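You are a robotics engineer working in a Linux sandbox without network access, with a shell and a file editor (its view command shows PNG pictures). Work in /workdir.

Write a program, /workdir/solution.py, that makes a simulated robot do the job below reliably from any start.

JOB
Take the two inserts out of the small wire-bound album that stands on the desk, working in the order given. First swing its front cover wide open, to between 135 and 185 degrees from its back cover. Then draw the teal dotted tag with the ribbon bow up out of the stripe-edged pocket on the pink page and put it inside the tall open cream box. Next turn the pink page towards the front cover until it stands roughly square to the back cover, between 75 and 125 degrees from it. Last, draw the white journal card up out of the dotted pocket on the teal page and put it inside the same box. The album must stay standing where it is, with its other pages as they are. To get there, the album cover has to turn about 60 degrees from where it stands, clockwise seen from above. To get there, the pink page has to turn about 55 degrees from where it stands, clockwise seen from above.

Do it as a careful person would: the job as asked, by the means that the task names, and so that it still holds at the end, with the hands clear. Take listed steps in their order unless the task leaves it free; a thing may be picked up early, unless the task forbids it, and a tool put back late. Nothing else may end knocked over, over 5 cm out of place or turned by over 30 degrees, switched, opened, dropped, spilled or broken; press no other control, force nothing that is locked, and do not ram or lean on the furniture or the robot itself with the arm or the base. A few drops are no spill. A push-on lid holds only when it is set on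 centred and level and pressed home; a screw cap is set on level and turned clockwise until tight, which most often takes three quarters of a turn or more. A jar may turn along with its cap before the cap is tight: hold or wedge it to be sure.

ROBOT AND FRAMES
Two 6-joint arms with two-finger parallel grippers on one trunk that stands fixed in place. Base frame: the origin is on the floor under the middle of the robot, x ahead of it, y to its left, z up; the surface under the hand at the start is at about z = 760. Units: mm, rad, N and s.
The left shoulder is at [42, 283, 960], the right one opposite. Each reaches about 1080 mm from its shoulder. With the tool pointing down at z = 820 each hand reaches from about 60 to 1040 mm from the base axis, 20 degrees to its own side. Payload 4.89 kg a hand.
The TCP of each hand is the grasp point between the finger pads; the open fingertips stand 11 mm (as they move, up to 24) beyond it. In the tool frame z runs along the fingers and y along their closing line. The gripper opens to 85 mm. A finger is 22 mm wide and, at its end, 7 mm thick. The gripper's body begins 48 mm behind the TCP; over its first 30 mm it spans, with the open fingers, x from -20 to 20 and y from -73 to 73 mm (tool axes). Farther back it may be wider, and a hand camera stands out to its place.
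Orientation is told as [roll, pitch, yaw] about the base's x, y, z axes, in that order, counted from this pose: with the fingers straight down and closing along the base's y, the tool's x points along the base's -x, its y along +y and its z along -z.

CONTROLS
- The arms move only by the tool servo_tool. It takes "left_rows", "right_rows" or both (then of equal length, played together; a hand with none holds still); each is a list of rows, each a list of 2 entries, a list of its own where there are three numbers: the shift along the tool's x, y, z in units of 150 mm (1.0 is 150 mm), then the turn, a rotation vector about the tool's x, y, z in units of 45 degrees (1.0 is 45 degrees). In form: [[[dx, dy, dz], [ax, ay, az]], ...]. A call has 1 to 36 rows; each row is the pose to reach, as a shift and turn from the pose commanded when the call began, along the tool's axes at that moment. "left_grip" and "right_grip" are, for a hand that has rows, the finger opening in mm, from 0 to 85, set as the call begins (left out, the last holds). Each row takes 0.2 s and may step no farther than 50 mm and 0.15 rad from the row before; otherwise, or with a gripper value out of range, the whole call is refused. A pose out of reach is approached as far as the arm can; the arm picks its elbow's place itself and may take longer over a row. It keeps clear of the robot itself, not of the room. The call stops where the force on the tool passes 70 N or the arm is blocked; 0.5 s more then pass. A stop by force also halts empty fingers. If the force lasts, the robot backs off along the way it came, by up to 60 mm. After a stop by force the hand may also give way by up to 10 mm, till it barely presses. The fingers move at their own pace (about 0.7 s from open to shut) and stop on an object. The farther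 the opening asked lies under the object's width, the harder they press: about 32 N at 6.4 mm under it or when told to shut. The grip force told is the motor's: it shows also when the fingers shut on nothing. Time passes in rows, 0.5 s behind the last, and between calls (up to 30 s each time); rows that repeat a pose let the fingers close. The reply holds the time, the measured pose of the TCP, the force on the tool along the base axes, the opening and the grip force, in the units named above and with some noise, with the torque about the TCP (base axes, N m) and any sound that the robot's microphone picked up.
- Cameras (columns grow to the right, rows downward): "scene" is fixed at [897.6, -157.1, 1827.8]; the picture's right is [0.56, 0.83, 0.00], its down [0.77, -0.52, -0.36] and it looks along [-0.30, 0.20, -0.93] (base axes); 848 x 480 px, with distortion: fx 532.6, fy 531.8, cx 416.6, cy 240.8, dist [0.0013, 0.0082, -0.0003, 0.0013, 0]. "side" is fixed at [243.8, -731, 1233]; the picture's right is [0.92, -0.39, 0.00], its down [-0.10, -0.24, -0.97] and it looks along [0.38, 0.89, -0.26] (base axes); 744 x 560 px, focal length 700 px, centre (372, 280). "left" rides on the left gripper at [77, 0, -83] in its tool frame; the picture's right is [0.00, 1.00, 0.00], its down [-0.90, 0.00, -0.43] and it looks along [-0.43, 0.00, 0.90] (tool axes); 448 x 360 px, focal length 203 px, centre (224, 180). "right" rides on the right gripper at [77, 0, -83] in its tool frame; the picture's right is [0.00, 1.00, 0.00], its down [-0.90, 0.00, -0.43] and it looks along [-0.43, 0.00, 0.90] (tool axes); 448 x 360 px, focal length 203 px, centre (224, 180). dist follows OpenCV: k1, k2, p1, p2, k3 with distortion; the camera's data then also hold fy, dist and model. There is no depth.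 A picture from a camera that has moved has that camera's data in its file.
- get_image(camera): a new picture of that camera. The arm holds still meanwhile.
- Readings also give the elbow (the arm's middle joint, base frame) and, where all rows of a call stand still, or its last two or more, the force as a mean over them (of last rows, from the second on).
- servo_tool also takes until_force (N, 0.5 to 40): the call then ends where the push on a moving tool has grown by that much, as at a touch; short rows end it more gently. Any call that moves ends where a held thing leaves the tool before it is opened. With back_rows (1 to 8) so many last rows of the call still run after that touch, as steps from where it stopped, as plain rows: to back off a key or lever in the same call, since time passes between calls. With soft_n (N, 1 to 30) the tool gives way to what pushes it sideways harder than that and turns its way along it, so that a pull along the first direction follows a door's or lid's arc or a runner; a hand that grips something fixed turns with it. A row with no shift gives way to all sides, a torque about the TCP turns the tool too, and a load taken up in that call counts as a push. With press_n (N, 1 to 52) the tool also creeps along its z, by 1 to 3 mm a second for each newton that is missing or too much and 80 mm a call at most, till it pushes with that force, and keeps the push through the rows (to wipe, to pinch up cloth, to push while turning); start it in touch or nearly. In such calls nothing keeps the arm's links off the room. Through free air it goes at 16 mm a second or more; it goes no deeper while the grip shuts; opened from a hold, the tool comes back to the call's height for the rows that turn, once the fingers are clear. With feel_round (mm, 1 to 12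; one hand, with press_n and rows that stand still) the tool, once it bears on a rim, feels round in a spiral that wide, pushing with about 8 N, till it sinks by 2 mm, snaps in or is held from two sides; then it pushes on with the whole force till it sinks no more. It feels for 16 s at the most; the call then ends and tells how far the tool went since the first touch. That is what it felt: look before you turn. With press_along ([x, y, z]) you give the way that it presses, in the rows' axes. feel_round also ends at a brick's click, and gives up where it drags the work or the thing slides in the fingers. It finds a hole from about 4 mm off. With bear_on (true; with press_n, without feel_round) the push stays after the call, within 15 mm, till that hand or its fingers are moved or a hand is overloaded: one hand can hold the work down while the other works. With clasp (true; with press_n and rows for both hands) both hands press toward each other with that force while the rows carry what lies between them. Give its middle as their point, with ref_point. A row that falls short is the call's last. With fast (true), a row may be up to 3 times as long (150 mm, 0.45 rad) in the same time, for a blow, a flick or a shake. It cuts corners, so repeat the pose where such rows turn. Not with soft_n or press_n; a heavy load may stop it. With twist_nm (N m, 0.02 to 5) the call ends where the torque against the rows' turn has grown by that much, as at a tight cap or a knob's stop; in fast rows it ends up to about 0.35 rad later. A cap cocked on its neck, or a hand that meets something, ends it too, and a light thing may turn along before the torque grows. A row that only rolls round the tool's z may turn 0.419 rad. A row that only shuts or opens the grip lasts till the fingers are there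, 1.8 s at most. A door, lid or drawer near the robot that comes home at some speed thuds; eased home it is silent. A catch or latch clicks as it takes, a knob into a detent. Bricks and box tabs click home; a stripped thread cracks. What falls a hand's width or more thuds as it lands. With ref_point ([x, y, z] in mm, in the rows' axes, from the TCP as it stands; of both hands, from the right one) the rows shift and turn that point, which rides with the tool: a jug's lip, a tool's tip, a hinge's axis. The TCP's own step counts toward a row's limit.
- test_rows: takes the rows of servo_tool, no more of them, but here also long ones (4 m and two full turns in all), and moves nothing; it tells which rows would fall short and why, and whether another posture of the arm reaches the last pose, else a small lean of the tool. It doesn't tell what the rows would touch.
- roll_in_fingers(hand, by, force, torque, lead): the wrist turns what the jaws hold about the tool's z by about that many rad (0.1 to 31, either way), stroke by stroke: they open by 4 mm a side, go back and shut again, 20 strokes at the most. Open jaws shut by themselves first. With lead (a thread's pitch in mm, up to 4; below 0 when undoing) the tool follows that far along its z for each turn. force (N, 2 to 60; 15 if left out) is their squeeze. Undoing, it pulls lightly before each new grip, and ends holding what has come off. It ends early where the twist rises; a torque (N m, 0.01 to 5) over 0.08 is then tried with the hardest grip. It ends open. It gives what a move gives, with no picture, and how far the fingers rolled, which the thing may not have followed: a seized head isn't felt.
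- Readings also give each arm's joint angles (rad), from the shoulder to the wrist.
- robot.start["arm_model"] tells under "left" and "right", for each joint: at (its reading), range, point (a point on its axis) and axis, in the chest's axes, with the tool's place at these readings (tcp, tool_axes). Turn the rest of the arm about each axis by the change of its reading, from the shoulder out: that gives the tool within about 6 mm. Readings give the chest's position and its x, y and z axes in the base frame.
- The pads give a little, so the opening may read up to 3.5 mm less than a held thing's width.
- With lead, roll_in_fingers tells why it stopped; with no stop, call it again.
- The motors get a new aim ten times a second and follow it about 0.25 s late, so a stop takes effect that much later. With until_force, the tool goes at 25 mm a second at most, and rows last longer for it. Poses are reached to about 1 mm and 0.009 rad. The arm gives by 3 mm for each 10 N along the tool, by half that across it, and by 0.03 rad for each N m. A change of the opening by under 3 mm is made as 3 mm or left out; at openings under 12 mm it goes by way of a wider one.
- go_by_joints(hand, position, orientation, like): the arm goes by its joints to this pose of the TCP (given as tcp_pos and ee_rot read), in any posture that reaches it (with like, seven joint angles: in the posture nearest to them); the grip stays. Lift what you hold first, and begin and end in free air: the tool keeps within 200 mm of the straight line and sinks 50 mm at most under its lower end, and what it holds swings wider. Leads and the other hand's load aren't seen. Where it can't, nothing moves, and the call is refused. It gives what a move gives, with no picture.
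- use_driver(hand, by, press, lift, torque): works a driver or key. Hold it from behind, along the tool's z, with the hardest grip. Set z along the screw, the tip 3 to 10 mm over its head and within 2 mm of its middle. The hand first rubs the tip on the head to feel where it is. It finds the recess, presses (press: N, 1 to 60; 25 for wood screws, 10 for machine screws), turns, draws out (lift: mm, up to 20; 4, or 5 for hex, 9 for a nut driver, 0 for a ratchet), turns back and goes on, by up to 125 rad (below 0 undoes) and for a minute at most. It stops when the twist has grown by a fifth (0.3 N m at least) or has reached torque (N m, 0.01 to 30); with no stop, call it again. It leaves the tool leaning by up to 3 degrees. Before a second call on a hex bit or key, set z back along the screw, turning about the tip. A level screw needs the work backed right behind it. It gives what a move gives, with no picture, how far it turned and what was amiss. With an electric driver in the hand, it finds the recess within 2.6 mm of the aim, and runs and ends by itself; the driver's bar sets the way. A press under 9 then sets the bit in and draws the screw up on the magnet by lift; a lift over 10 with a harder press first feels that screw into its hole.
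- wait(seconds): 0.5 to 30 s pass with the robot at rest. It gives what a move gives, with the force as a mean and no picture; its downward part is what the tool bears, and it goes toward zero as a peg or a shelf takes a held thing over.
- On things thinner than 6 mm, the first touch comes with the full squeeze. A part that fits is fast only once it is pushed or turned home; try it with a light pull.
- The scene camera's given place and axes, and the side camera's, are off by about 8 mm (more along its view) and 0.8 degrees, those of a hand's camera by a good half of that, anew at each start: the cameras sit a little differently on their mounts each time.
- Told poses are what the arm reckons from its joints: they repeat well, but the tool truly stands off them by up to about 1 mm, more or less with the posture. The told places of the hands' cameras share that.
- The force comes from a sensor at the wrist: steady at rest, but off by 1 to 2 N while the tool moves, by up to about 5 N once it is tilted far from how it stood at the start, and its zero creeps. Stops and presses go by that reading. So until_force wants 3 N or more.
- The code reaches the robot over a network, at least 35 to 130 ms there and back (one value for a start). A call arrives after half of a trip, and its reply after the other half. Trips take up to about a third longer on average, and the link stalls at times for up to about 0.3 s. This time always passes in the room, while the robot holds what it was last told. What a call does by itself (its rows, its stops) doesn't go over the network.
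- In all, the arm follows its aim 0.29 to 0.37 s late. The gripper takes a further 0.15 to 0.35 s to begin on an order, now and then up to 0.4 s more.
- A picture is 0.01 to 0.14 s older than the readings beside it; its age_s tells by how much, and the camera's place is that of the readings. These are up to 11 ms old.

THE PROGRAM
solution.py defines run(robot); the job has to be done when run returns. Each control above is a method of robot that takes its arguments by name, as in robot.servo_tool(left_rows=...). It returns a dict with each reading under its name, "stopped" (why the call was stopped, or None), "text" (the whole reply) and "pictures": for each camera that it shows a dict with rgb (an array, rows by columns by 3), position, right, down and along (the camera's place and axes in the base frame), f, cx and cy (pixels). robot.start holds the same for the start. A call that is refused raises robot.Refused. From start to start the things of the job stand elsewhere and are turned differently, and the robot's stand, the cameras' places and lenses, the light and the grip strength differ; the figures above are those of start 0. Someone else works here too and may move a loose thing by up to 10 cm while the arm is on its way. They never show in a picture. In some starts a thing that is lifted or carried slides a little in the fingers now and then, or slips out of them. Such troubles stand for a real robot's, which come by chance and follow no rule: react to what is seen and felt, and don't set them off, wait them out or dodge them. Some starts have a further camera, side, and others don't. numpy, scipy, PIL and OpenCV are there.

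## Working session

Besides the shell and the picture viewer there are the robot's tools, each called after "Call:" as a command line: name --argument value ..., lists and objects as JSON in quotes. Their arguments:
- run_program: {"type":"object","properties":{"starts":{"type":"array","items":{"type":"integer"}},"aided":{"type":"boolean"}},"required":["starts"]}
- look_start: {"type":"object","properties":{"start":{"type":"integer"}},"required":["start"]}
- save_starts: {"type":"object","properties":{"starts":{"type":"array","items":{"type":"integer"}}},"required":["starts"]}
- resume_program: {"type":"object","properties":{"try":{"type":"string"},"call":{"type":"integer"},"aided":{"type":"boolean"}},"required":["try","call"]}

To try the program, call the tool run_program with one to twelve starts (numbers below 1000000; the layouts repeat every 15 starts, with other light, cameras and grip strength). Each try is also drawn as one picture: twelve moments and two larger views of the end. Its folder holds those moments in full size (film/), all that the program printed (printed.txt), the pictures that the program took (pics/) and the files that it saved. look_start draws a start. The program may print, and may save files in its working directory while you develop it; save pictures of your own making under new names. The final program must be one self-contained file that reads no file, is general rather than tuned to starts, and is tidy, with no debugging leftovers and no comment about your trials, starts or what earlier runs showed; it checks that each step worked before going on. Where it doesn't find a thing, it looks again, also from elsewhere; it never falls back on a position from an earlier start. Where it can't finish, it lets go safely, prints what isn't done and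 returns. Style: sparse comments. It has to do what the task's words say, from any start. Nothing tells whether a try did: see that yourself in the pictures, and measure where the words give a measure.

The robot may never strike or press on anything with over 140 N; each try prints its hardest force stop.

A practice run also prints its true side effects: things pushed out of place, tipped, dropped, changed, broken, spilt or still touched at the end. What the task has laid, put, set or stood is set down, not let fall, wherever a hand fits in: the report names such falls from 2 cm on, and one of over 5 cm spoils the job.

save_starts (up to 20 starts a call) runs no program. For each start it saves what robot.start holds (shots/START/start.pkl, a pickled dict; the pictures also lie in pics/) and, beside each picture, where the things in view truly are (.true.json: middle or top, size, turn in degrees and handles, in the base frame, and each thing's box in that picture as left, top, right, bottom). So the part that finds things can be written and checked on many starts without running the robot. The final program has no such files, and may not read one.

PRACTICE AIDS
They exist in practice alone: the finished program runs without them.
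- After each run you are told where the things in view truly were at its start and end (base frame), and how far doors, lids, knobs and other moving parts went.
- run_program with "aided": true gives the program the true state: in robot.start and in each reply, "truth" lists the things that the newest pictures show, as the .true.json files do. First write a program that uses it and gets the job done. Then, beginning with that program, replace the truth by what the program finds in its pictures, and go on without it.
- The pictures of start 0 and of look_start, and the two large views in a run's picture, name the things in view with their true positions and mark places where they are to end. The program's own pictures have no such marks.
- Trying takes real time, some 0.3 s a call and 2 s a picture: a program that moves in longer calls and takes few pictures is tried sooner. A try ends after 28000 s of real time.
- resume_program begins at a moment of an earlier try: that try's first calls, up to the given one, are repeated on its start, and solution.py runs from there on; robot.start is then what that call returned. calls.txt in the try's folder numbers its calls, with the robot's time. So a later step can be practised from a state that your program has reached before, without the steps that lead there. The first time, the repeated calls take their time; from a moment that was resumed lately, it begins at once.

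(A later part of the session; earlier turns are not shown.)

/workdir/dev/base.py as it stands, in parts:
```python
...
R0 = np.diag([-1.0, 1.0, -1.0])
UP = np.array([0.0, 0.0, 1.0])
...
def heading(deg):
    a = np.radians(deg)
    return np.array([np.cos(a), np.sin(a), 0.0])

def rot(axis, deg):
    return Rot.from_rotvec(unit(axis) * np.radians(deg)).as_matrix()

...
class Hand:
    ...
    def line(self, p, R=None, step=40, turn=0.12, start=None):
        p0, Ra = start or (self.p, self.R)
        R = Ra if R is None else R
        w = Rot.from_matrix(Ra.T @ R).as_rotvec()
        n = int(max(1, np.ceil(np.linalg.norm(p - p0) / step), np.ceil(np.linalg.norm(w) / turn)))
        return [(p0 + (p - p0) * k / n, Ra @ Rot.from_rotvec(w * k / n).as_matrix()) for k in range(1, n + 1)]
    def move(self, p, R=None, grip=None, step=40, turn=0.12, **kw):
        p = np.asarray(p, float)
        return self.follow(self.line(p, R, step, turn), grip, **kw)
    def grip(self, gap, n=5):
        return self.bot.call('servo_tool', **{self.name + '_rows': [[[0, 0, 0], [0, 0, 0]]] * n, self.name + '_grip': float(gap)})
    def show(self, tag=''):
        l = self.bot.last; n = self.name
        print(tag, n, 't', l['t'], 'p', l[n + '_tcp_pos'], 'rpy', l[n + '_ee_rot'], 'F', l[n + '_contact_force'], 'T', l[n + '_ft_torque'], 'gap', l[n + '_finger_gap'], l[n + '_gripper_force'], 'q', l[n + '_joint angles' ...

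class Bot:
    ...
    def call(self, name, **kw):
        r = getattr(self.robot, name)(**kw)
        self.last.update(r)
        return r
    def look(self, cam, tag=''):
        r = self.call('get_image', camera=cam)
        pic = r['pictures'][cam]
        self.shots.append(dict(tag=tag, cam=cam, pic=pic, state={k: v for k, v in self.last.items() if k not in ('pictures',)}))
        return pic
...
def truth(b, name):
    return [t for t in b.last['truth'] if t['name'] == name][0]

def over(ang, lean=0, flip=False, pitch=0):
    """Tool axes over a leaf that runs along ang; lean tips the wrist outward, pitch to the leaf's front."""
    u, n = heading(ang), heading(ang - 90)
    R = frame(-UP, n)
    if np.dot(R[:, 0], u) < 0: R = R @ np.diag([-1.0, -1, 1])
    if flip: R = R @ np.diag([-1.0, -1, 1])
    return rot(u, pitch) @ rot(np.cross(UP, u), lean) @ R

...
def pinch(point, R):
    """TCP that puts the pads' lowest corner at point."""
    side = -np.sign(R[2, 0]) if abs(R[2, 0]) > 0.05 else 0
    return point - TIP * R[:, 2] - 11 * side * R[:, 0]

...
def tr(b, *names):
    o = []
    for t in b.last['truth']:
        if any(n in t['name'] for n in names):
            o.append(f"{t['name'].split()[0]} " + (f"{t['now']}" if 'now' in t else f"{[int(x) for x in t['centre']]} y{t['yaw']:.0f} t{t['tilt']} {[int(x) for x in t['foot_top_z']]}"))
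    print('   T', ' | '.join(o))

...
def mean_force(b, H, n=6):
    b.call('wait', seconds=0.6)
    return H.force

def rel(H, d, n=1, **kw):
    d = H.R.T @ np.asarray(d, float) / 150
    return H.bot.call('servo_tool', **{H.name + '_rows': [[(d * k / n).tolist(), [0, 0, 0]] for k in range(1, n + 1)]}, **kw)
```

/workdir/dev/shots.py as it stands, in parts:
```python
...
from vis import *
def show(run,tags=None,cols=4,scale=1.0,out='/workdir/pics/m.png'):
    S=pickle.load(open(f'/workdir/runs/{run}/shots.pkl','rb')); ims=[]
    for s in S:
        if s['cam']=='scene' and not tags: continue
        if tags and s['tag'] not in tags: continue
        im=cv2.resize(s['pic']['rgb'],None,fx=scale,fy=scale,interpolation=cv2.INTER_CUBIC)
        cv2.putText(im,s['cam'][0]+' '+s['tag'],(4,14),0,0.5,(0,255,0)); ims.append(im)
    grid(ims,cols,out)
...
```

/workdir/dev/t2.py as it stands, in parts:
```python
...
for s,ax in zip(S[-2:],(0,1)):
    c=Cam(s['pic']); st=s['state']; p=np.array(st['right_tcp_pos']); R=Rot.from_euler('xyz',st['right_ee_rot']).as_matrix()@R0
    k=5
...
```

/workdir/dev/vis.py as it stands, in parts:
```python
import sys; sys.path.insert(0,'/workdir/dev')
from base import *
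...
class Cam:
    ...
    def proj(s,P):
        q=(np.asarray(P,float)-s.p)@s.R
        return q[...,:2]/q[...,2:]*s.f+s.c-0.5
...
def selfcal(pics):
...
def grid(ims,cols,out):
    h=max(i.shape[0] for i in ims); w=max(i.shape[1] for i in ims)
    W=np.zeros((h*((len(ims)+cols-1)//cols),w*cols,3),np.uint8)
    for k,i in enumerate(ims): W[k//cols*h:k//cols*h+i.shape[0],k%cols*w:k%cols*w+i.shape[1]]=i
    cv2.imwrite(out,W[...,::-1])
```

Call:
resume_program --try "012_start0" --call 65 --aided true

```text
start 0: the program ran to its end; ended at 205 s after 77 calls; force stops 0; side effects: album is still touched; album gold is still touched; album teal is still touched; picture: runs/016_start0/film.png
truly, at the start (base frame, mm): album cover middle [826.0, 135.0, 822.0], turned to 100.0 degrees (shut 0.0, open 194.0); dotted tag middle [890.0, 81.0, 840.0], turned -125.0 degrees; photo box middle [521.0, -136.0, 848.0], turned 136.0 degrees; pink page middle [875.0, 56.0, 820.0], turned to 45.0 degrees (shut 0.0, open 186.0); journal card middle [937.0, 1.0, 848.0], turned -86.0 degrees
truly, at the end (base frame, mm): album cover middle [862.0, 208.0, 822.0], turned to 147.7 degrees (shut 0.0, open 194.0); dotted tag middle [520.0, -142.0, 835.0], turned 45.0 degrees; photo box middle [521.0, -136.0, 848.0], turned 136.0 degrees; pink page middle [836.0, 120.0, 820.0], turned to 93.8 degrees (shut 0.0, open 186.0); journal card middle [933.0, 2.0, 848.0], turned -88.0 degrees; scrapbook album middle [944.0, 38.0, 822.0], turned -90.0 degrees; teal page middle [934.0, 31.0, 823.0], turned to 8.0 degrees (shut 0.0, open 182.0); gold dotted page middle [943.0, 33.0, 826.0], turned to 3.9 degrees (shut 0.0, open 178.0); scrapbook layout middle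 [1055.0, -85.0, 913.0], turned -90.0 degrees; twine drawer middle [1221.0, 11.0, 908.0], slid to 0.0 (shut 0.0, open 240.0); purple drawer middle [1221.0, 173.0, 908.0], slid to 0.0 (shut 0.0, open 240.0); lamp button middle [926.0, 393.0, 789.0], slid to -0.0 (shut 0.0, open 4.0); lid middle [996.0, -340.0, 856.0], turned -112.0 degrees; tickets drawer middle [1221.0, 11.0, 808.0], slid to 0.0 (shut 0.0, open 240.0); clips drawer middle [1221.0, 11.0, 1009.0], slid to -0.0 (shut 0.0, open 240.0); white drawer middle [1221.0, 173.0, 808.0], slid to 0.0 (shut 0.0, open 240.0)
truly, parts that move: album cover turns from 0 (shut) to 194 (open) degrees: 100 at the start, 100 to 148.5 on the way, 147.7 at the end; pink page turns from 0 (shut) to 186 (open) degrees: 45 at the start, 45 to 94 on the way, 93.8 at the end; teal page turns from 0 (shut) to 182 (open) degrees: 6.8 at the start, 6.8 to 9 on the way, 8 at the end; gold dotted page turns from 0 (shut) to 178 (open) degrees: 3 at the start, 3 to 4.2 on the way, 3.9 at the end; twine drawer slides from 0 (shut) to 240 (open) mm: 0 at the start, 0 to 0 on the way, 0 at the end; purple drawer slides from 0 (shut) to 240 (open) mm: 0 at the start, 0 to 0 on the way, 0 at the end; lamp button slides from 0 (shut) to 4 (open) mm: -0 at the start, -0 to -0 on the way, -0 at the end; clips drawer slides from 0 (shut) to 240 (open) mm: -0 at the start, -0 to -0 on the way, -0 at the end
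== lean 55 pitch 0 yaw 14.5 stretch 753.0 760.0
err [ 0.8 -0.7 -0.2] None
3 [-0.9 -0.4 -1.2] 2.9 None
10 [-1.3  0.5 -1.3] 2.5 None
20 [-1.1  0.1 -1.1] 2.2 None
30 [-0.3 -0.2  0.4] 1.4 None
40 [ 0.4 -0.2 -0.1] 1.1 None
   T journal [935, -1, 885] y-87 t1 [842, 927] | scrapbook [944, 38, 823] y-90 t0 [760, 885] | gold 3.5 | teal 7.8
== lean 55 pitch 0 yaw 14.5 stretch 747.0 754.0
err [-0.4  0.   0.3] None
3 [-1.6  0.5 -2.5] 2.9 None
10 [-1.7  1.1 -2.6] 2.9 None
20 [-1.1  1.1 -1.7] 2.2 None
30 [-0.8  0.6 -1.3] 1.4 None
40 [-0.2  0.  -0.2] 1.1 None
   T journal [932, 0, 884] y-89 t2 [841, 927] | scrapbook [944, 38, 823] y-90 t0 [760, 885] | gold 4.2 | teal 8.6
== lean 50 pitch 18 yaw 0 stretch 743.0 750.0
err [ 0.2 -0.3  0.3] None
3 [-0.4  0.2 -2.4] 2.2 None
10 [-0.4  0.5 -0.7] 2.2 None
20 [-0.7  0.9 -0.9] 1.4 None
30 [-0.8  0.9 -1.2] 1.4 None
40 [-1.3  0.1  0. ] 1.4 None
   T journal [933, 0, 885] y-87 t4 [842, 929] | scrapbook [944, 38, 822] y-90 t0 [760, 885] | gold 3.9 | teal 7.3
== lean 55 pitch 0 yaw 0 stretch 798.0 807.0
err [-0.9 -0.3 -0.2] None
3 [ 0.1 -0.2 -0.2] 1.1 None
10 [ 0.1  0.2 -0.8] 1.1 None
20 [ 0.1  0.3 -0.8] 1.1 None
30 [-0.2 -0.2 -0.4] 1.1 None
40 [-0.3 -0.1 -0.8] 1.1 None
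   T journal [933, 1, 887] y-87 t1 [845, 930] | scrapbook [944, 38, 822] y-90 t0 [760, 885] | gold 3.9 | teal 8.0
```

```bash
cd /workdir; grep get_image runs/013_start0/calls.txt | tail -8; cat > dev/e13.py <<'E'
def run(robot):
    b = Bot(robot); H = b.right; b.look('right')
    c = truth(b, 'journal card'); print(c)
    t = truth(b, 'photo box'); ctr = np.array(t['centre']); u = heading(t['yaw'])
    R = rot(H.R[:, 0], 6) @ H.R
    s = -np.sign((truth(b, 'dotted tag')['centre'] - ctr) @ u)
    H.move(H.p + 45 * s * u, R); b.look('right'); tr(b, 'card', 'tag')
    low = truth(b, 'journal card')['foot_top_z'][0]
    H.move(H.p + (775 - low) * UP, R, step=10, until_force=4); H.show('low'); tr(b, 'card', 'tag')
    f0 = mean_force(b, H)
    H.move(H.p - 20 * UP, R, step=1.5, until_force=3); H.show('touch'); tr(b, 'card', 'tag')
    for i in range(5):
        f = mean_force(b, H) - f0; print(H.p, f.round(1))
        if f[2] > 1: break
        rel(H, -0.7 * UP)
    H.grip(16); tr(b, 'card', 'tag')
    H.move(H.p + 200 * UP, step=20); b.call('wait', seconds=2); b.look('right'); tr(b, 'card', 'tag', 'box')
E
cat dev/base.py dev/b2.py dev/e13.py > solution.py
```

```text
63 100.5 s get_image
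65 102.0 s get_image
110 170.0 s get_image
127 191.7 s get_image
130 198.2 s get_image
133 201.8 s get_image
135 204.5 s get_image
137 207.0 s get_image
```

Call:
resume_program --try "013_start0" --call 130 --aided true

```text
start 0: the program ran to its end; ended at 225 s after 15 calls; force stops 0; side effects: album is still touched; album gold is still touched; album teal is still touched; journal card was dropped, not set down; journal card was let fall 6 cm into its place; picture: runs/017_start0/film.png
truly, at the start (base frame, mm): album cover middle [826.0, 135.0, 822.0], turned to 100.0 degrees (shut 0.0, open 194.0); dotted tag middle [890.0, 81.0, 840.0], turned -125.0 degrees; photo box middle [521.0, -136.0, 848.0], turned 136.0 degrees; pink page middle [875.0, 56.0, 820.0], turned to 45.0 degrees (shut 0.0, open 186.0); journal card middle [937.0, 1.0, 848.0], turned -86.0 degrees
truly, at the end (base frame, mm): album cover middle [862.0, 208.0, 822.0], turned to 150.1 degrees (shut 0.0, open 194.0); dotted tag middle [495.0, -109.0, 767.0], turned 136.0 degrees; photo box middle [517.0, -133.0, 848.0], turned 135.0 degrees; pink page middle [835.0, 119.0, 820.0], turned to 95.0 degrees (shut 0.0, open 186.0); journal card middle [494.0, -74.0, 765.0], turned 46.0 degrees; scrapbook album middle [945.0, 37.0, 822.0], turned -88.0 degrees; gold dotted page middle [947.0, 33.0, 826.0], turned to 2.8 degrees (shut 0.0, open 178.0); teal page middle [943.0, 31.0, 823.0], turned to 3.3 degrees (shut 0.0, open 182.0); scrapbook layout middle [1055.0, -85.0, 913.0], turned -90.0 degrees; purple drawer middle [1221.0, 173.0, 908.0], slid to 0.0 (shut 0.0, open 240.0); lamp button middle [926.0, 393.0, 789.0], slid to -0.0 (shut 0.0, open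 4.0); twine drawer middle [1221.0, 11.0, 908.0], slid to 0.0 (shut 0.0, open 240.0); white drawer middle [1221.0, 173.0, 808.0], slid to 0.0 (shut 0.0, open 240.0); yellow drawer middle [1221.0, 173.0, 1009.0], slid to 0.0 (shut 0.0, open 240.0); tickets drawer middle [1221.0, 11.0, 808.0], slid to 0.0 (shut 0.0, open 240.0); clips drawer middle [1221.0, 11.0, 1009.0], slid to -0.0 (shut 0.0, open 240.0)
truly, parts that move: album cover turns from 0 (shut) to 194 (open) degrees: 100 at the start, 100 to 150.1 on the way, 150.1 at the end; pink page turns from 0 (shut) to 186 (open) degrees: 45 at the start, 45 to 95 on the way, 95 at the end; teal page turns from 0 (shut) to 182 (open) degrees: 6.8 at the start, 3.3 to 8.2 on the way, 3.3 at the end; gold dotted page turns from 0 (shut) to 178 (open) degrees: 3 at the start, 2.8 to 3.1 on the way, 2.8 at the end; twine drawer slides from 0 (shut) to 240 (open) mm: 0 at the start, 0 to 0 on the way, 0 at the end; purple drawer slides from 0 (shut) to 240 (open) mm: 0 at the start, 0 to 0 on the way, 0 at the end; lamp button slides from 0 (shut) to 4 (open) mm: -0 at the start, -0 to -0 on the way, -0 at the end; clips drawer slides from 0 (shut) to 240 (open) mm: -0 at the start, -0 to -0 on the way, -0 at the end
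{'name': 'journal card', 'centre': [516.0, -132.0, 1031.0], 'size': [78.0, 1.0, 84.0], 'yaw': 46.0, 'tilt': 37, 'foot_top_z': [974.0, 1088.0]}
   T dotted [520, -142, 835] y45 t42 [764, 907] | journal [489, -105, 1032] y50 t38 [975, 1089]
low r t 208.3 p [476.4, -105.6, 903.0] F [0.3, -0.1, 0.4] gap 1.1 24.8 
   T dotted [520, -142, 835] y45 t42 [764, 907] | journal [488, -106, 832] y50 t37 [775, 889]
touch r t 211.0 p [475.8, -105.8, 900.0] F [0.4, -0.3, 0.5] gap 1.1 24.4 stop
   T dotted [520, -142, 835] y45 t42 [764, 907] | journal [487, -106, 829] y50 t37 [772, 886]
[ 476.4 -106.6  900.1] [-0.1  0.2  0.1]
[ 476.3 -106.5  899.2] [-0.4  0.  -0.1]
[ 476.4 -106.2  899.1] [ 0.7 -0.8  1.9]
   T dotted [507, -131, 834] y74 t41 [764, 904] | journal [494, -74, 765] y46 t90 [764, 765]
   T dotted [495, -109, 767] y136 t90 [765, 769] | photo [517, -133, 848] y135 t0 [760, 936] | journal [494, -74, 765] y46 t90 [764, 765]
```

```bash
cd /workdir; sed -i 's/rot(H.R\[:, 0\], 6)/rot(H.R[:, 0], -4)/; s/45 \* s \* u/32 * s * u/' dev/e13.py; cat dev/base.py dev/b2.py dev/e13.py > solution.py
```

```text
(no output)
```

Call:
resume_program --try "013_start0" --call 130 --aided true

```text
start 0: the program ran to its end; ended at 223 s after 13 calls; force stops 0; side effects: album is still touched; album gold is still touched; album teal is still touched; picture: runs/018_start0/film.png
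truly, at the start (base frame, mm): album cover middle [826.0, 135.0, 822.0], turned to 100.0 degrees (shut 0.0, open 194.0); dotted tag middle [890.0, 81.0, 840.0], turned -125.0 degrees; photo box middle [521.0, -136.0, 848.0], turned 136.0 degrees; pink page middle [875.0, 56.0, 820.0], turned to 45.0 degrees (shut 0.0, open 186.0); journal card middle [937.0, 1.0, 848.0], turned -86.0 degrees
truly, at the end (base frame, mm): album cover middle [862.0, 208.0, 822.0], turned to 150.1 degrees (shut 0.0, open 194.0); dotted tag middle [555.0, -173.0, 789.0], turned -12.0 degrees; photo box middle [521.0, -136.0, 848.0], turned 136.0 degrees; pink page middle [835.0, 119.0, 820.0], turned to 95.0 degrees (shut 0.0, open 186.0); journal card middle [497.0, -84.0, 766.0], turned 35.0 degrees; scrapbook album middle [945.0, 37.0, 822.0], turned -88.0 degrees; gold dotted page middle [947.0, 33.0, 826.0], turned to 2.8 degrees (shut 0.0, open 178.0); teal page middle [943.0, 31.0, 823.0], turned to 3.3 degrees (shut 0.0, open 182.0); scrapbook layout middle [1055.0, -85.0, 913.0], turned -90.0 degrees; purple drawer middle [1221.0, 173.0, 908.0], slid to 0.0 (shut 0.0, open 240.0); lamp button middle [926.0, 393.0, 789.0], slid to -0.0 (shut 0.0, open 4.0); twine drawer middle [1221.0, 11.0, 908.0], slid to 0.0 (shut 0.0, open 240.0); white drawer middle [1221.0, 173.0, 808.0], slid to 0.0 (shut 0.0, open 240.0); yellow drawer middle [1221.0, 173.0, 1009.0], slid to 0.0 (shut 0.0, open 240.0); tickets drawer middle [1221.0, 11.0, 808.0], slid to 0.0 (shut 0.0, open 240.0); clips drawer middle [1221.0, 11.0, 1009.0], slid to -0.0 (shut 0.0, open 240.0)
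truly, parts that move: album cover turns from 0 (shut) to 194 (open) degrees: 100 at the start, 100 to 150.1 on the way, 150.1 at the end; pink page turns from 0 (shut) to 186 (open) degrees: 45 at the start, 45 to 95 on the way, 95 at the end; gold dotted page turns from 0 (shut) to 178 (open) degrees: 2.8 at the start, 2.8 to 2.8 on the way, 2.8 at the end; teal page turns from 0 (shut) to 182 (open) degrees: 3.3 at the start, 3.3 to 3.3 on the way, 3.3 at the end; purple drawer slides from 0 (shut) to 240 (open) mm: 0 at the start, 0 to 0 on the way, 0 at the end; lamp button slides from 0 (shut) to 4 (open) mm: -0 at the start, -0 to -0 on the way, -0 at the end; twine drawer slides from 0 (shut) to 240 (open) mm: 0 at the start, 0 to 0 on the way, 0 at the end; white drawer slides from 0 (shut) to 240 (open) mm: 0 at the start, 0 to 0 on the way, 0 at the end
{'name': 'journal card', 'centre': [516.0, -132.0, 1031.0], 'size': [78.0, 1.0, 84.0], 'yaw': 46.0, 'tilt': 37, 'foot_top_z': [974.0, 1088.0]}
   T dotted [520, -142, 835] y45 t42 [764, 907] | journal [488, -106, 1032] y42 t37 [975, 1089]
low r t 208.2 p [485.7, -114.4, 902.6] F [0.0, 0.2, 0.7] gap 1.1 24.6 
   T dotted [520, -142, 835] y45 t42 [764, 907] | journal [488, -106, 831] y42 t37 [774, 888]
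touch r t 212.0 p [486.2, -114.4, 891.8] F [-0.1, 0.2, 1.0] gap 1.1 24.4 stop
   T dotted [520, -142, 835] y45 t42 [764, 907] | journal [489, -106, 821] y42 t37 [764, 878]
[ 486.2 -114.4  891.9] [-0.5  0.1  0.3]
[ 486.1 -114.5  891.8] [-0.1  0.   2.9]
   T dotted [555, -173, 789] y-12 t67 [762, 816] | journal [497, -84, 766] y35 t88 [764, 768]
   T dotted [555, -173, 789] y-12 t67 [762, 816] | photo [521, -136, 848] y136 t0 [760, 936] | journal [497, -84, 766] y35 t88 [764, 768]
```

```bash
cd /workdir; cat > dev/t4.py <<'E'
import sys; sys.path.insert(0,'/workdir/dev')
from vis import *
S=pickle.load(open('runs/014_start10/shots.pkl','rb'))
D={}
for s in S:
    if s['cam']=='right': D.setdefault(s['tag'],s)
def tipcol(s,d):
    st=s['state']; p=np.array(st['right_tcp_pos']); R=Rot.from_euler('xyz',st['right_ee_rot']).as_matrix()@R0
    c=Cam(s['pic'],d); return c.proj(p+R@np.array([11,0,23.5])).round(1), c.proj(p+R@np.array([15,0,-40])).round(1)
for tags in (['start','w1','a1','a2'],['start','w0','w1','a0','a1','a2'],['a1','a2','b0'],['start','w1','a1','a2','b0','tag0','tag1'],['w1','a1','a2','b0','tag0','tag1','pink0','b1','card0','card1'],list(D)):
    print(tags)
    import io,contextlib
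    f=io.StringIO()
    with contextlib.redirect_stdout(f): d=selfcal([D[t]['pic'] for t in tags])
    o=f.getvalue(); print('  ',o[:o.index('med')][:150],'\n  ',o[o.index('med'):].replace('\n',' '), tipcol(D['cardup'],d))
im=D['cardup']['pic']['rgb'][180:360,164:284]
im=cv2.resize((255*(im/255)**0.6).astype(np.uint8),None,fx=6,fy=6,interpolation=cv2.INTER_CUBIC)
for x in range(170,284,10):
    cv2.line(im,(int((x-164+.5)*6),0),(int((x-164+.5)*6),12),(0,255,0)); cv2.putText(im,str(x),((x-164)*6-10,24),0,.4,(0,255,0))
for y in range(190,360,10):
    cv2.line(im,(0,int((y-180+.5)*6)),(12,int((y-180+.5)*6)),(0,255,0)); cv2.putText(im,str(y),(14,(y-180)*6+6),0,.4,(0,255,0))
grid([im],1,'pics/m.png')
E
python3 dev/t4.py
```

```text
['start', 'w1', 'a1', 'a2']
   matches [(0, 1, 27), (0, 2, 4), (2, 3, 49)]  
   med 0.1417676245093291 d [ 6.67410e+00 -1.79032e+01  2.58600e-01 -2.18000e-02 -9.30000e-03   2.59000e-02] sd [1.3586e+00 4.6297e+00 4.0031e+00 3.7000e-03 2.9000e-03 4.6000e-03]  (array([216.8, 227.9]), array([211.2, 346.9]))
['start', 'w0', 'w1', 'a0', 'a1', 'a2']
   matches [(0, 1, 19), (0, 2, 27), (0, 3, 5), (0, 4, 4), (1, 2, 20), (2, 3, 28), (3, 4, 37), (3, 5, 12), (4, 5, 49)]  
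   med 0.18715859168718732 d [-0.7373  0.0987 -3.4143 -0.0104  0.0049  0.0076] sd [6.4430e-01 9.7440e-01 1.5601e+00 1.3000e-03 1.4000e-03 1.3000e-03]  (array([224.8, 200.2]), array([227.3, 289. ]))
['a1', 'a2', 'b0']
   matches [(0, 1, 49), (0, 2, 91), (1, 2, 131)]  
   med 0.1063365563152535 d [-8.293e-01  7.953e-01 -6.326e+00 -9.900e-03  5.800e-03 -1.000e-04] sd [5.2780e-01 9.3970e-01 2.1393e+00 1.7000e-03 1.5000e-03 3.6000e-03]  (array([224.5, 198.7]), array([226.3, 282.6]))
['start', 'w1', 'a1', 'a2', 'b0', 'tag0', 'tag1']
   matches [(0, 1, 27), (0, 2, 4), (0, 4, 8), (0, 5, 6), (0, 6, 4), (1, 4, 8), (2, 3, 49), (2, 4, 91), (2, 5, 42), (2, 6, 29), (3, 4, 131), (3, 5, 161),  
   med 0.11407853399456366 d [-0.8858 -0.1528 -3.2416 -0.0121  0.006   0.0056] sd [0.2796 0.2524 0.3908 0.0005 0.0008 0.0009]  (array([224.7, 200.3]), array([227.3, 289.5]))
['w1', 'a1', 'a2', 'b0', 'tag0', 'tag1', 'pink0', 'b1', 'card0', 'card1']
   matches [(0, 3, 8), (1, 2, 49), (1, 3, 91), (1, 4, 42), (1, 5, 29), (1, 6, 31), (1, 7, 77), (1, 8, 14), (1, 9, 7), (2, 3, 131), (2, 4, 161), (2, 5, 16 
   med 0.13147818274141473 d [-0.4724  0.5611 -3.7884 -0.0107  0.0046  0.0067] sd [0.1361 0.149  0.1792 0.0003 0.0004 0.0005]  (array([224.4, 199.3]), array([226.4, 286.9]))
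['start', 'w0', 'w1', 'a0', 'a1', 'a2', 'b0', 'tag0', 'tag1', 'tagup', 'overbox', 'rel', 'out', 'pink0', 'pink1', 'b1', 'card0', 'card1', 'card2', 'cardup', 'c0']
   matches [(0, 1, 19), (0, 2, 27), (0, 3, 5), (0, 4, 4), (0, 6, 8), (0, 7, 6), (0, 8, 4), (0, 10, 19), (0, 12, 20), (0, 13, 4), (0, 15, 9), (0, 17, 6),  
   med 0.14963171939995318 d [-4.1000e-02  1.7450e-01 -4.2264e+00 -1.1500e-02  3.7000e-03  6.2000e-03] sd [0.0562 0.0613 0.1038 0.0002 0.0002 0.0003]  (array([223.9, 199.7]), array([225.3, 287.2]))
```

View /workdir/pics/m.png

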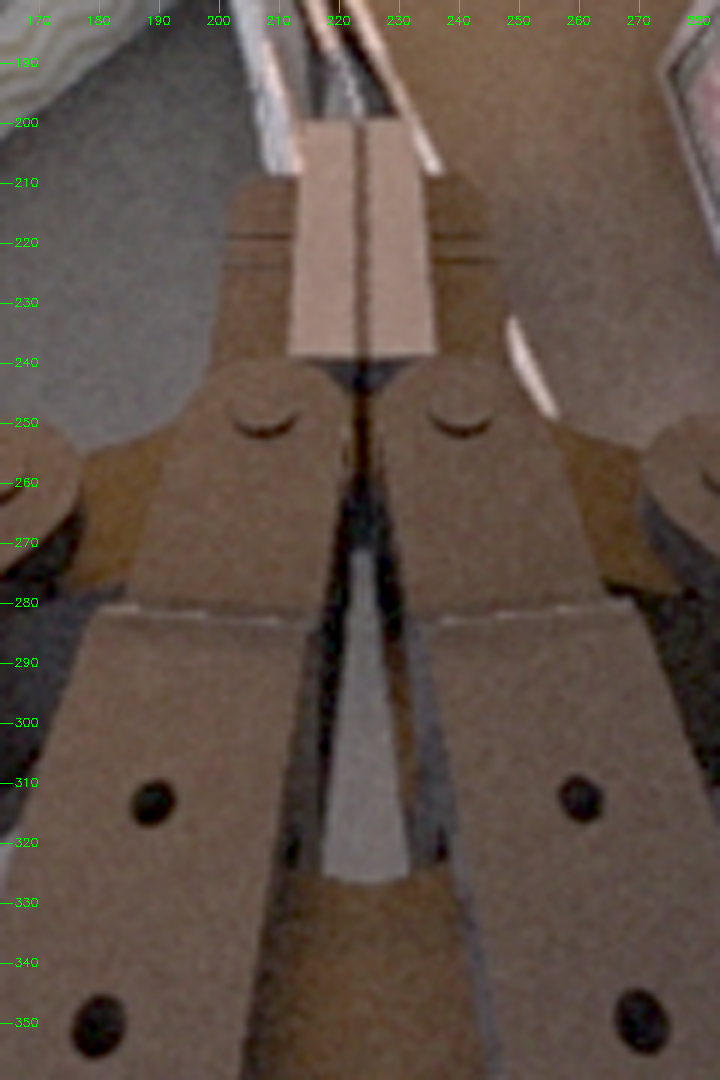

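```bash
cd /workdir; cat > dev/p1_motion.py <<'E'
"""Open the album, put its tag and its journal card in the box, and turn the pink page between."""
from itertools import combinations

import cv2
import numpy as np
from scipy.optimize import least_squares
from scipy.spatial.transform import Rotation as Rot

UP = np.array([0.0, 0.0, 1.0])

# The robot (mm, rad).
SIDE = {'left': 1, 'right': -1}
MAX_STRETCH = 810
MAX_ROLL = 2.75
TIP, PAD_HALF = 23.5, 11.0
CAM_AT = np.array([77.0, 0.0, -83.0])
CAM_AXES = np.column_stack([[0, 1, 0], [-0.9023, 0, -0.4311], [-0.4311, 0, 0.9023]])

# The things (mm). Along a leaf, s runs from the hinge outward and n toward the leaf's front.
DESK = 760.0
LEAF_TOP = DESK + 125
LEAF_N = {'cover': 5.0, 'pink': 0.5, 'teal': -3.5, 'gold': -5.0, 'back': -7.0}
BOX_HALF, BOX_WALL = np.array([105.0, 70.0]), 3.0
BOX_FLOOR, BOX_RIM = DESK + 4, DESK + 176
INSERTS = {
    'tag': dict(leaf='pink', s=(27, 97), z=(DESK + 16, DESK + 137), n=5.3, pinch=(80, 2.5), lean=40,
                opening=16, thick=(1.5, 4.8), draw=108, box_lean=22, box_end=-1),
    'card': dict(leaf='teal', s=(90, 168), z=(DESK + 46, DESK + 130), n=-0.5, pinch=(158, 1.0), lean=55,
                 opening=12, thick=(0.5, 1.9), draw=62, box_lean=0, box_end=1),
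}

# Degrees from the back cover: aim, least, most.
GOALS = {'cover': (149, 141, 179), 'pink': (96, 83, 117)}


class Failed(Exception):
    pass


def unit(v):
    return v / np.linalg.norm(v, axis=-1, keepdims=True)


def heading(deg):
    return np.array([np.cos(np.radians(deg)), np.sin(np.radians(deg)), 0.0])


def flat(p):
    return np.array([p[0], p[1], 0.0])


def leaning(toward, lean):
    """Tool axes whose wrist leans toward a heading, with the camera on the upper side."""
    y = heading(toward - 90)
    z = -np.cos(np.radians(lean)) * UP - np.sin(np.radians(lean)) * heading(toward)
    return np.column_stack([np.cross(-y, z), -y, z])


def pinch_tcp(point, R):
    """The TCP that brings the lowest corner of the pads to a point."""
    return point - TIP * R[:, 2] + PAD_HALF * R[:, 0]


def gripper_outline(gap):
    z = np.arange(TIP, -100, -1.0)
    levels = [-100, -68, -40, -21, -5, 17, 17.1, TIP]
    y = np.interp(z, levels, [63, 63, 44, 30, 14.5, 13, 6.5, 6.5]) + gap / 2 * np.interp(z, [-68, -5], [0.4, 1])
    x = np.where(z > -5, PAD_HALF, 20)
    return np.vstack([np.column_stack([a * x, b * y, z]) for a in (-1, 1) for b in (-1, 1)])


class Hand:
    def __init__(self, robot, state, name):
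        self.robot, self.state, self.name = robot, state, name
        self.shoulder = np.array([60.0, 420.0 * SIDE[name], 960.0])

    @property
    def p(self):
        return np.array(self.state[self.name + '_tcp_pos'], float)

    @property
    def R(self):
        return Rot.from_euler('xyz', self.state[self.name + '_ee_rot']).as_matrix() @ np.diag([-1.0, 1, -1])

    @property
    def gap(self):
        return self.state[self.name + '_finger_gap']

    def force(self):
        self.state.update(self.robot.wait(seconds=0.6))
        return np.array(self.state[self.name + '_contact_force'], float)

    def _elbow_axis(self, p, z):
        w = p - 242 * z - self.shoulder
        a = np.arctan2(w[1], w[0]) + SIDE[self.name] * np.arcsin(min(1, 134 / np.hypot(w[0], w[1])))
        return np.array([-np.sin(a), np.cos(a), 0])

    def stretch(self, p, R):
        """Distance from the shoulder to the wrist's first joint: 817 with a straight elbow."""
        z = R[:, 2]
        v = self._elbow_axis(p, z)
        return np.linalg.norm(p - 242 * z - self.shoulder + SIDE[self.name] * 134 * v - 100 * unit(np.cross(z, v)))

    def roll(self, p, R):
        x = unit(np.cross(self._elbow_axis(p, R[:, 2]), R[:, 2]))
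        return np.arctan2(np.cross(x, R[:, 0]) @ R[:, 2], x @ R[:, 0])

    def rolled(self, p, z, roll):
        x = unit(np.cross(self._elbow_axis(p, z), z))
        x = x * np.cos(roll) + np.cross(z, x) * np.sin(roll)
        return np.column_stack([x, np.cross(z, x), z])

    def reaches(self, p, R):
        return self.stretch(p, R) <= MAX_STRETCH and abs(self.roll(p, R)) <= MAX_ROLL

    def within_reach(self, p, R):
        while self.stretch(p, R) > MAX_STRETCH + 3:
            p = p + unit(flat(self.shoulder - p))
        return p

    def follow(self, poses, grip=None, **options):
        """Goes through the poses; returns why it was stopped, or None."""
        if grip is not None:
            options[self.name + '_grip'] = float(grip)
        for i in range(0, len(poses), 36):
            p0, R0 = self.p, self.R
            rows = [[(R0.T @ (p - p0) / 150).tolist(), (Rot.from_matrix(R0.T @ R).as_rotvec() * 4 / np.pi).tolist()]
                    for p, R in poses[i:i + 36]]
            self.state.update(self.robot.servo_tool(**{self.name + '_rows': rows}, **options))
            if self.state['stopped']:
                return self.state['stopped']
        return None

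    def move(self, p, R=None, grip=None, step=40, **options):
        """A straight move that rolls the wrist the way its range allows and stays within reach."""
        p0, R0 = self.p, self.R
        R = R0 if R is None else R
        r0, r1 = self.roll(p0, R0), self.roll(p, R)
        count = int(np.linalg.norm(p - p0) / step) + 1
        while True:
            poses = [(p0, R0)]
            for k in np.arange(1, count + 1) / count:
                q = p0 + (p - p0) * k
                Rk = self.rolled(q, unit(R0[:, 2] * (1 - k) + R[:, 2] * k), r0 + (r1 - r0) * k)
                poses.append((self.within_reach(q, Rk), Rk))
            worst = max(max(Rot.from_matrix(A.T @ B).magnitude() / 0.13, np.linalg.norm(b - a) / 46)
                        for (a, A), (b, B) in zip(poses, poses[1:]))
            if (worst <= 1 and abs(r1 - r0) < 0.3 * count) or count > 200:
                break
            count += 1
        self.aim = poses[-1]
        return self.follow(poses[1:], grip, **options)

    def go(self, p, R=None, grip=None, step=40):
        """A move through free air that has to arrive."""
        stopped = self.move(p, R, grip, step)
        p, R = self.aim
        if stopped or np.linalg.norm(self.p - p) > 6 or Rot.from_matrix(self.R.T @ R).magnitude() > 0.05:
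            raise Failed(f'the {self.name} hand did not get where it was sent ({stopped or "out of reach"})')

    def rise(self, z, step=25):
        if self.p[2] < z:
            self.move(flat(self.p) + z * UP, step=step)

    def grip(self, gap):
        self.follow([(self.p, self.R)] * 5, gap)

    def aim_camera(self, at, target, roll):
        along, R = unit(target - at), self.R
        for _ in range(20):
            R = Rot.from_rotvec(np.cross(R @ CAM_AXES[:, 2], along)).as_matrix() @ R
            R = self.rolled(at - R @ CAM_AT, R[:, 2], roll)
        return at - R @ CAM_AT, R


class Album:
    def __init__(self, pivot, headings):
        self.pivot, self.headings = pivot, headings

    def angle(self, leaf):
        return self.headings['back'] - self.headings[leaf]

    def point(self, direction, s, n, z):
        return self.pivot + s * heading(direction) + n * heading(direction - 90) + z * UP


class Box:
    def __init__(self, centre, yaw):
        self.centre, self.yaw = centre, yaw
        self.axes = np.column_stack([heading(yaw), heading(yaw + 90)])
E
cat > dev/p3_job.py <<'E'


class Job:
    def __init__(self, robot):
        self.robot, self.state = robot, dict(robot.start)
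        self.left, self.right = Hand(robot, self.state, 'left'), Hand(robot, self.state, 'right')
        self.eyes = Eyes(robot, self.state)
        self.album = self.box = None

    def view(self, at, target, roll):
        H = self.right
        H.move(*H.aim_camera(at, target, roll), grip=85)
        return self.eyes.look()

    def view_album(self, angle, r, z, roll, aim=80):
        direction = self.album.headings['back'] - angle
        return self.view(self.album.point(direction, r, 0, z), self.album.point(direction, aim, 0, LEAF_TOP - 65), roll)

    def survey(self):
        self.left.move(np.array([500, 340, 1150.0]))
        self.view(np.array([560, -120, 1280.0]), np.array([720, -40, DESK]), 0)
        self.album, self.box = self.eyes.album(), self.eyes.box()
        self.view_album(50, 270, 1090, -0.5, aim=20)
        self.view_album(70, 240, 1070, 0.5, aim=30)
        self.view_album(35, 200, 1090, 1.4)
        self.view_album(80, 170, 1080, 2.3)
        self.view_album(52, 120, 1080, 2.3, aim=95)
        self.album = self.eyes.album()

    def measure_album(self):
        self.view_album(75, 190, 1090, 2.4, aim=90)
        self.view_album(35, 170, 1080, 1.9, aim=90)
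        self.album = self.eyes.album()

    def push_leaf(self, H, leaf, angle, roll):
        """Pushes a leaf round by its top edge with the shut fingers."""
        album = self.album
        start, end = album.headings[leaf], album.headings['back'] - angle
        way = np.sign(start - end)
        outline = gripper_outline(0)

        def pose(direction, lean, clear, lift=0):
            point = album.point(direction, 150, LEAF_N[leaf], LEAF_TOP - 14)
            back = unit(flat(H.shoulder - point))
            z = -np.cos(np.radians(lean)) * UP - np.sin(np.radians(lean)) * back
            R = H.rolled(point, z, roll)
            body = (outline - [0, 0, TIP]) @ R.T
            ahead = way * heading(direction - 90)
            return point - TIP * z - (max(body[body[:, 2] < 14] @ ahead) + clear) * ahead + lift * UP, R

        leans = [a for a in range(0, 50, 5)
                 if all(H.reaches(*pose(d, a, c, 40)) for d, c in ((start, 14), (end, 0)))]
        if not leans:
            raise Failed(f'the {leaf} leaf is out of reach')
        lean = leans[0]
        H.go(*pose(start, lean, 14, 90), grip=0)
        H.go(*pose(start, lean, 14, 38))
        if H.move(*pose(start, lean, 14), step=5, until_force=4):
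            H.rise(H.p[2] + 60)
            return
        H.follow([pose(start, lean, c) for c in (10, 6, 3, 0)] +
                 [pose(d, lean, 0) for d in np.linspace(start, end, int(abs(start - end) / 2) + 4)[1:]])
        H.follow([pose(end, lean, c) for c in (4, 10)])
        H.rise(H.p[2] + 100)

    def steady_album(self):
        """The left hand bears down on the back leaves beside the hinge and stays there."""
        H, back = self.left, self.album.headings['back']
        R = leaning(back - 165, 35) @ Rot.from_euler('z', 90, degrees=True).as_matrix()
        p = self.album.point(back - 4, 22, -6, LEAF_TOP) - TIP * R[:, 2] + 6.5 * np.sign(R[2, 1]) * R[:, 1]
        H.rise(LEAF_TOP + 110)
        H.go(p + 70 * UP, R, grip=0)
        H.go(p + 7 * UP, R, step=20)
        if not H.move(p - 6 * UP, R, step=1.5, until_force=3):
            raise Failed('the left hand did not meet the top of the album')
        log('hold', (H.p - p).round(1))
        H.follow([(H.p, H.R)] * 8, press_n=10, bear_on=True, press_along=(H.R.T @ -UP).tolist())

    def release_album(self):
        H = self.left
        H.move(H.p + 8 * UP, step=1.5)
        H.rise(LEAF_TOP + 110)
        H.move(np.array([H.p[0] - 200, H.p[1] + 100, 1100]))

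    def insert_pose(self, spec, direction, height, twist=0):
        R = leaning(direction - twist, spec['lean'])
        return pinch_tcp(self.album.point(direction, spec['pinch'][0], spec['n'], LEAF_TOP + height), R), R

    def draw_insert(self, name):
        """Pinches the strip of an insert that shows above its page and draws it up; returns its corners in tool axes."""
        H, spec = self.right, INSERTS[name]
        start = self.album.headings[spec['leaf']]
        height = spec['pinch'][1]

        def easy(direction, twist):
            return all(H.reaches(*self.insert_pose(spec, direction, height + h, twist)) for h in (0, spec['draw'] - 8))

        twist = next((a for a in range(26) if easy(start, a)), None)
        give = next((a for a in np.arange(0, 14, 0.5) if easy(start - a, min(2, twist or 0))), None)
        if twist is None or give is None:
            raise Failed(f'the {name} is out of reach')
        direction = start
        log(name, 'twist', twist, 'give', give)
        H.go(*self.insert_pose(spec, start, 110, twist), grip=spec['opening'])
        H.go(*self.insert_pose(spec, start, 45, twist)); self.eyes.look()
        H.go(*self.insert_pose(spec, start, 22, twist), step=15)
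        for _ in range(6):
            if H.move(*self.insert_pose(spec, direction, height, twist), step=2.5, until_force=3):
                log('touch', H.p)
                return None
            rest = H.force()
            H.grip(0)
            log('shut', height, H.gap, (H.p - H.aim[0]).round(1))
            if H.gap > spec['thick'][0] and direction > start - give:
                # With the pads askew the insert binds, so its page gives a little toward the arm.
                H.follow([self.insert_pose(spec, start - give * k, height, twist + (2 - twist) * k)
                          for k in np.linspace(0, 1, 11)[1:]])
                direction, twist = start - give, 2
                self.album.headings[spec['leaf']] = direction
            elif spec['thick'][0] < H.gap < spec['thick'][1]:
                break
            else:
                height += 1.0 if H.gap > spec['thick'][0] else -1.6
            H.grip(spec['opening'])
        else:
            return None
        front = heading(direction - 90)
        for _ in range(3):
            push = (H.force() - rest) @ front
            log('null', push.round(2))
            if abs(push) < 0.7:
                break
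            H.move(H.p + np.clip(push / 1.3, -2, 2) * front)
        corners = np.array([(self.album.point(direction, s, spec['n'], z) - H.p) @ H.R for s in spec['s'] for z in spec['z']])
        slide(self, name, 'pinched')
        stopped = H.move(H.p + spec['draw'] * UP, step=5, until_force=4)
        slide(self, name, 'drawn')
        return None if stopped else corners

    def box_pose(self, spec, corners, end):
        """The pose with the insert's foot on the box's floor, toward one end, that keeps farthest from the walls."""
        H, box, best = self.right, self.box, None
        outline = gripper_outline(14)
        for turn in range(0, 360, 15):
            R = leaning(box.yaw + turn, spec['box_lean'])
            held, body = corners @ R.T, outline @ R.T
            z = BOX_FLOOR - held[:, 2].min()
            inside = np.vstack([held, body[body[:, 2] + z < BOX_RIM + 6]]) @ box.axes
            room = BOX_HALF - BOX_WALL - np.ptp(inside, axis=0) / 2
            middle = (inside.max(0) + inside.min(0)) / 2
            p = box.centre + box.axes @ ([end * (room[0] - 16), 0] - middle) + z * UP
            if H.reaches(p, R) and H.reaches(p + 210 * UP, R):
                score = min(room[1], 20) + 0.15 * room[0] - 0.5 * abs(H.roll(p, R) - H.roll(H.p, H.R))
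                if best is None or score > best[0]:
                    best = score, p, R, room
        if best is None:
            raise Failed('the box is out of reach')
        log('room', best[3].round(1), 'roll', H.roll(*best[1:3]).round(2))
        return best[1:3]

    def put_in_box(self, name, corners):
        H, spec = self.right, INSERTS[name]
        above = (BOX_RIM + 35 - BOX_FLOOR) * UP
        H.rise(BOX_RIM + 30 + np.linalg.norm(corners, axis=1).max(), step=30)
        slide(self, name, 'risen')
        p, R = self.box_pose(spec, corners, spec['box_end'])
        H.go(p + above, R)
        slide(self, name, 'over')
        self.eyes.look()
        self.box = self.eyes.box()
        p, R = self.box_pose(spec, corners, spec['box_end'])
        H.go(p + above, R)
        touched = H.move(p + 12 * UP, R, step=5, until_force=4)
        slide(self, name, 'low')
        log('low', touched, (H.p - p).round(1))
        rest = H.force()
        if not touched:
            H.move(p - 12 * UP, R, step=1.5, until_force=3)
        for _ in range(8):
            f = H.force() - rest
            log('floor', (H.p - p).round(1), f.round(1))
            if f[2] > 1.2:
                break
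            H.move(H.p - 0.7 * UP)
        slide(self, name, 'floor')
        H.grip(14)
        H.move(flat(H.p) + (p + above)[2] * UP, step=20)
        self.eyes.look()

    def stow(self, name):
        for _ in range(3):
            corners = self.draw_insert(name)
            if corners is not None:
                return self.put_in_box(name, corners)
            self.right.grip(INSERTS[name]['opening'])
            self.right.rise(LEAF_TOP + 120)
            self.measure_album()
        raise Failed(f'the {name} did not come out')

    def work(self):
        self.survey()
        self.right.move(self.right.p + unit(flat(self.right.shoulder - self.right.p)) * 150 + 70 * UP)
        self.push_leaf(self.left, 'cover', GOALS['cover'][0], 0)
        self.left.move(self.left.p + 40 * UP + 120 * heading(170))
        self.measure_album()
        self.right.move(self.right.p + unit(flat(self.right.shoulder - self.right.p)) * 60 + 30 * UP)
        self.steady_album()
        self.measure_album()
        self.stow('tag')
        self.measure_album()
        self.push_leaf(self.right, 'pink', GOALS['pink'][0], 1.57)
        self.measure_album()
        teal = self.album.angle('teal')
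        self.stow('card')
        self.measure_album()
        if self.album.angle('teal') > teal + 3:
            self.push_leaf(self.right, 'teal', teal, 1.57)
        self.release_album()
        self.measure_album()
E
cat > dev/stub.py <<'E'

import pickle
SHOTS = []
def log(*a): print(*a)
def slide(job, name, tag):
    t = [t for t in job.state['truth'] if name in t['name'] and 'size' in t and ('journal' in t['name'] or 'dotted tag' in t['name'])]
    H = job.right
    if t: print('   slide', name, tag, 't', job.state['t'], ((np.array(t[0]['centre']) - H.p) @ H.R).round(0), 'foot', t[0]['foot_top_z'][0], 'gap', H.gap, job.state['stopped'] or '')
class Eyes:
    def __init__(self, robot, state):
        self.robot, self.state, self.known = robot, state, {}
        for c, pic in state['pictures'].items(): SHOTS.append(dict(cam=c, tag='start', pic=pic, state={k: v for k, v in state.items() if k != 'pictures'}))
        self.note()
    def note(self):
        for t in self.state['truth']: self.known[t['name']] = t
    def look(self):
        import inspect
        r = self.robot.get_image(camera='right'); self.state.update(r); self.note()
        st = [f.function for f in inspect.stack()[1:4] if f.function not in ('view', 'view_album')]
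        SHOTS.append(dict(cam='right', tag=st[0] + str(len(SHOTS)), pic=r['pictures']['right'], known=dict(self.known), state={k: v for k, v in self.state.items() if k != 'pictures'}))
    def album(self):
        k = self.known
        a = dict(cover=k['album cover']['now'], pink=k['pink page']['now'], teal=k.get('teal page', dict(now=6.8))['now'], gold=k.get('gold dotted page', dict(now=3.2))['now'], back=0)
        print('   T', k['album cover']['pivot'], a)
        return Album(flat(k['album cover']['pivot']), {n: 280.2 - v for n, v in a.items()})
    def box(self):
        t = self.known['photo box']; print('   box', t['centre'], t['yaw'])
        return Box(flat(t['centre']), t['yaw'])
def run(robot):
    try: Job(robot).work()
    except Failed as e: print('FAILED', e)
    finally: pickle.dump(SHOTS, open('shots.pkl', 'wb'))
E
cat dev/p1_motion.py dev/p3_job.py dev/stub.py > solution.py
python3 - <<'E'
import sys; sys.path.insert(0,'/workdir/dev')
import base, numpy as np
exec(open('/workdir/solution.py').read())
print(np.abs(leaning(235,40)-base.over(235,40,True)).max())
R=leaning(235,40); print(pinch_tcp(np.zeros(3),R),base.pinch(np.zeros(3),R))
R = leaning(280 - 165, 35) @ Rot.from_euler('z', 90, degrees=True).as_matrix(); print(R.round(2))
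st={'right_tcp_pos':[460,-100,1190],'right_ee_rot':[0,0,0],'left_tcp_pos':[460,200,1190],'left_ee_rot':[0,0,0]}
H=Hand(None,st,'right'); L=Hand(None,st,'left')
print(L.roll(np.array([930,115,906.]),R))
for piv in ([878,80,0],[928,130,0],[978,180,0]):
  A=Album(np.array(piv,float),{'back':280})
  for angle,r,z,roll,aim in [(50, 270, 1090, -0.5,20),(70, 240, 1070, 0.5,30),(35, 200, 1090, 1.4,80),(80, 170, 1080, 2.3,80),(52, 120, 1080, 2.3,95),(75, 190, 1090, 2.4,90),(35, 170, 1080, 1.9,90)]:
    p,R=H.aim_camera(A.point(280-angle,r,0,z),A.point(280-angle,aim,0,820),roll)
    o=gripper_outline(85)@R.T+p
    print(piv,p.round(),R[:,2].round(2),round(H.stretch(p,R)),round(H.roll(p,R),2),'low',o[:,2].min().round())
E
```

```text
3.170371371822664e-16
[-3.83092846 -5.47113285 25.07270812] [-3.83092846 -5.47113285 25.07270812]
[[-0.91 -0.35  0.24]
 [-0.42  0.74 -0.52]
 [ 0.   -0.57 -0.82]]
-0.5790871345284045
[878, 80, 0] [ 771.  -55. 1033.] [ 0.15  0.27 -0.95] 689 -0.5 low 1003.0
[878, 80, 0] [ 758.  -19. 1001.] [ 0.15  0.46 -0.87] 653 0.5 low 957.0
[878, 80, 0] [819. -92. 980.] [ 0.06  0.73 -0.68] 671 1.4 low 945.0
[878, 80, 0] [740.   3. 970.] [ 0.43  0.49 -0.76] 573 2.3 low 934.0
[878, 80, 0] [790. -32. 969.] [ 0.24  0.45 -0.86] 647 2.3 low 942.0
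[878, 80, 0] [726. -13. 979.] [ 0.47  0.5  -0.73] 545 2.4 low 945.0
[878, 80, 0] [814. -77. 967.] [ 0.18  0.65 -0.74] 647 1.9 low 939.0
[928, 130, 0] [ 819.   -3. 1034.] [ 0.17  0.25 -0.95] 748 -0.5 low 1006.0
[928, 130, 0] [ 808.   33. 1002.] [ 0.15  0.44 -0.89] 722 0.5 low 958.0
[928, 130, 0] [871. -42. 981.] [ 0.04  0.72 -0.69] 739 1.4 low 944.0
[928, 130, 0] [791.  53. 971.] [ 0.41  0.5  -0.76] 644 2.3 low 934.0
[928, 130, 0] [841.  18. 969.] [ 0.23  0.46 -0.86] 715 2.3 low 942.0
[928, 130, 0] [777.  36. 980.] [ 0.45  0.51 -0.73] 616 2.4 low 945.0
[928, 130, 0] [866. -27. 967.] [ 0.15  0.65 -0.74] 715 1.9 low 938.0
[978, 180, 0] [ 868.   48. 1034.] [ 0.19  0.23 -0.95] 810 -0.5 low 1007.0
[978, 180, 0] [ 858.   84. 1003.] [ 0.15  0.42 -0.89] 791 0.5 low 960.0
[978, 180, 0] [923.   8. 981.] [ 0.01  0.72 -0.7 ] 807 1.4 low 944.0
[978, 180, 0] [842. 102. 971.] [ 0.4   0.5  -0.77] 714 2.3 low 934.0
[978, 180, 0] [893.  67. 969.] [ 0.21  0.46 -0.86] 784 2.3 low 942.0
[978, 180, 0] [828.  85. 980.] [ 0.44  0.52 -0.73] 686 2.4 low 944.0
[978, 180, 0] [918.  22. 967.] [ 0.13  0.65 -0.74] 784 1.9 low 937.0
```

```bash
cd /workdir; python3 - <<'E'
s=open('dev/p3_job.py').read()
s=s.replace("from_euler('z', 90","from_euler('z', -90")
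for a,b in [("50, 270, 1090","50, 270, 1100"),("70, 240, 1070","70, 240, 1085"),("35, 200, 1090","35, 200, 1110"),("80, 170, 1080","80, 170, 1112"),("52, 120, 1080","52, 120, 1105"),("75, 190, 1090","75, 190, 1112"),("35, 170, 1080","35, 170, 1108")]:
    assert a in s; s=s.replace(a,b)
open('dev/p3_job.py','w').write(s)
E
cat dev/p1_motion.py dev/p3_job.py dev/stub.py > solution.py
```

```text
(no output)
```

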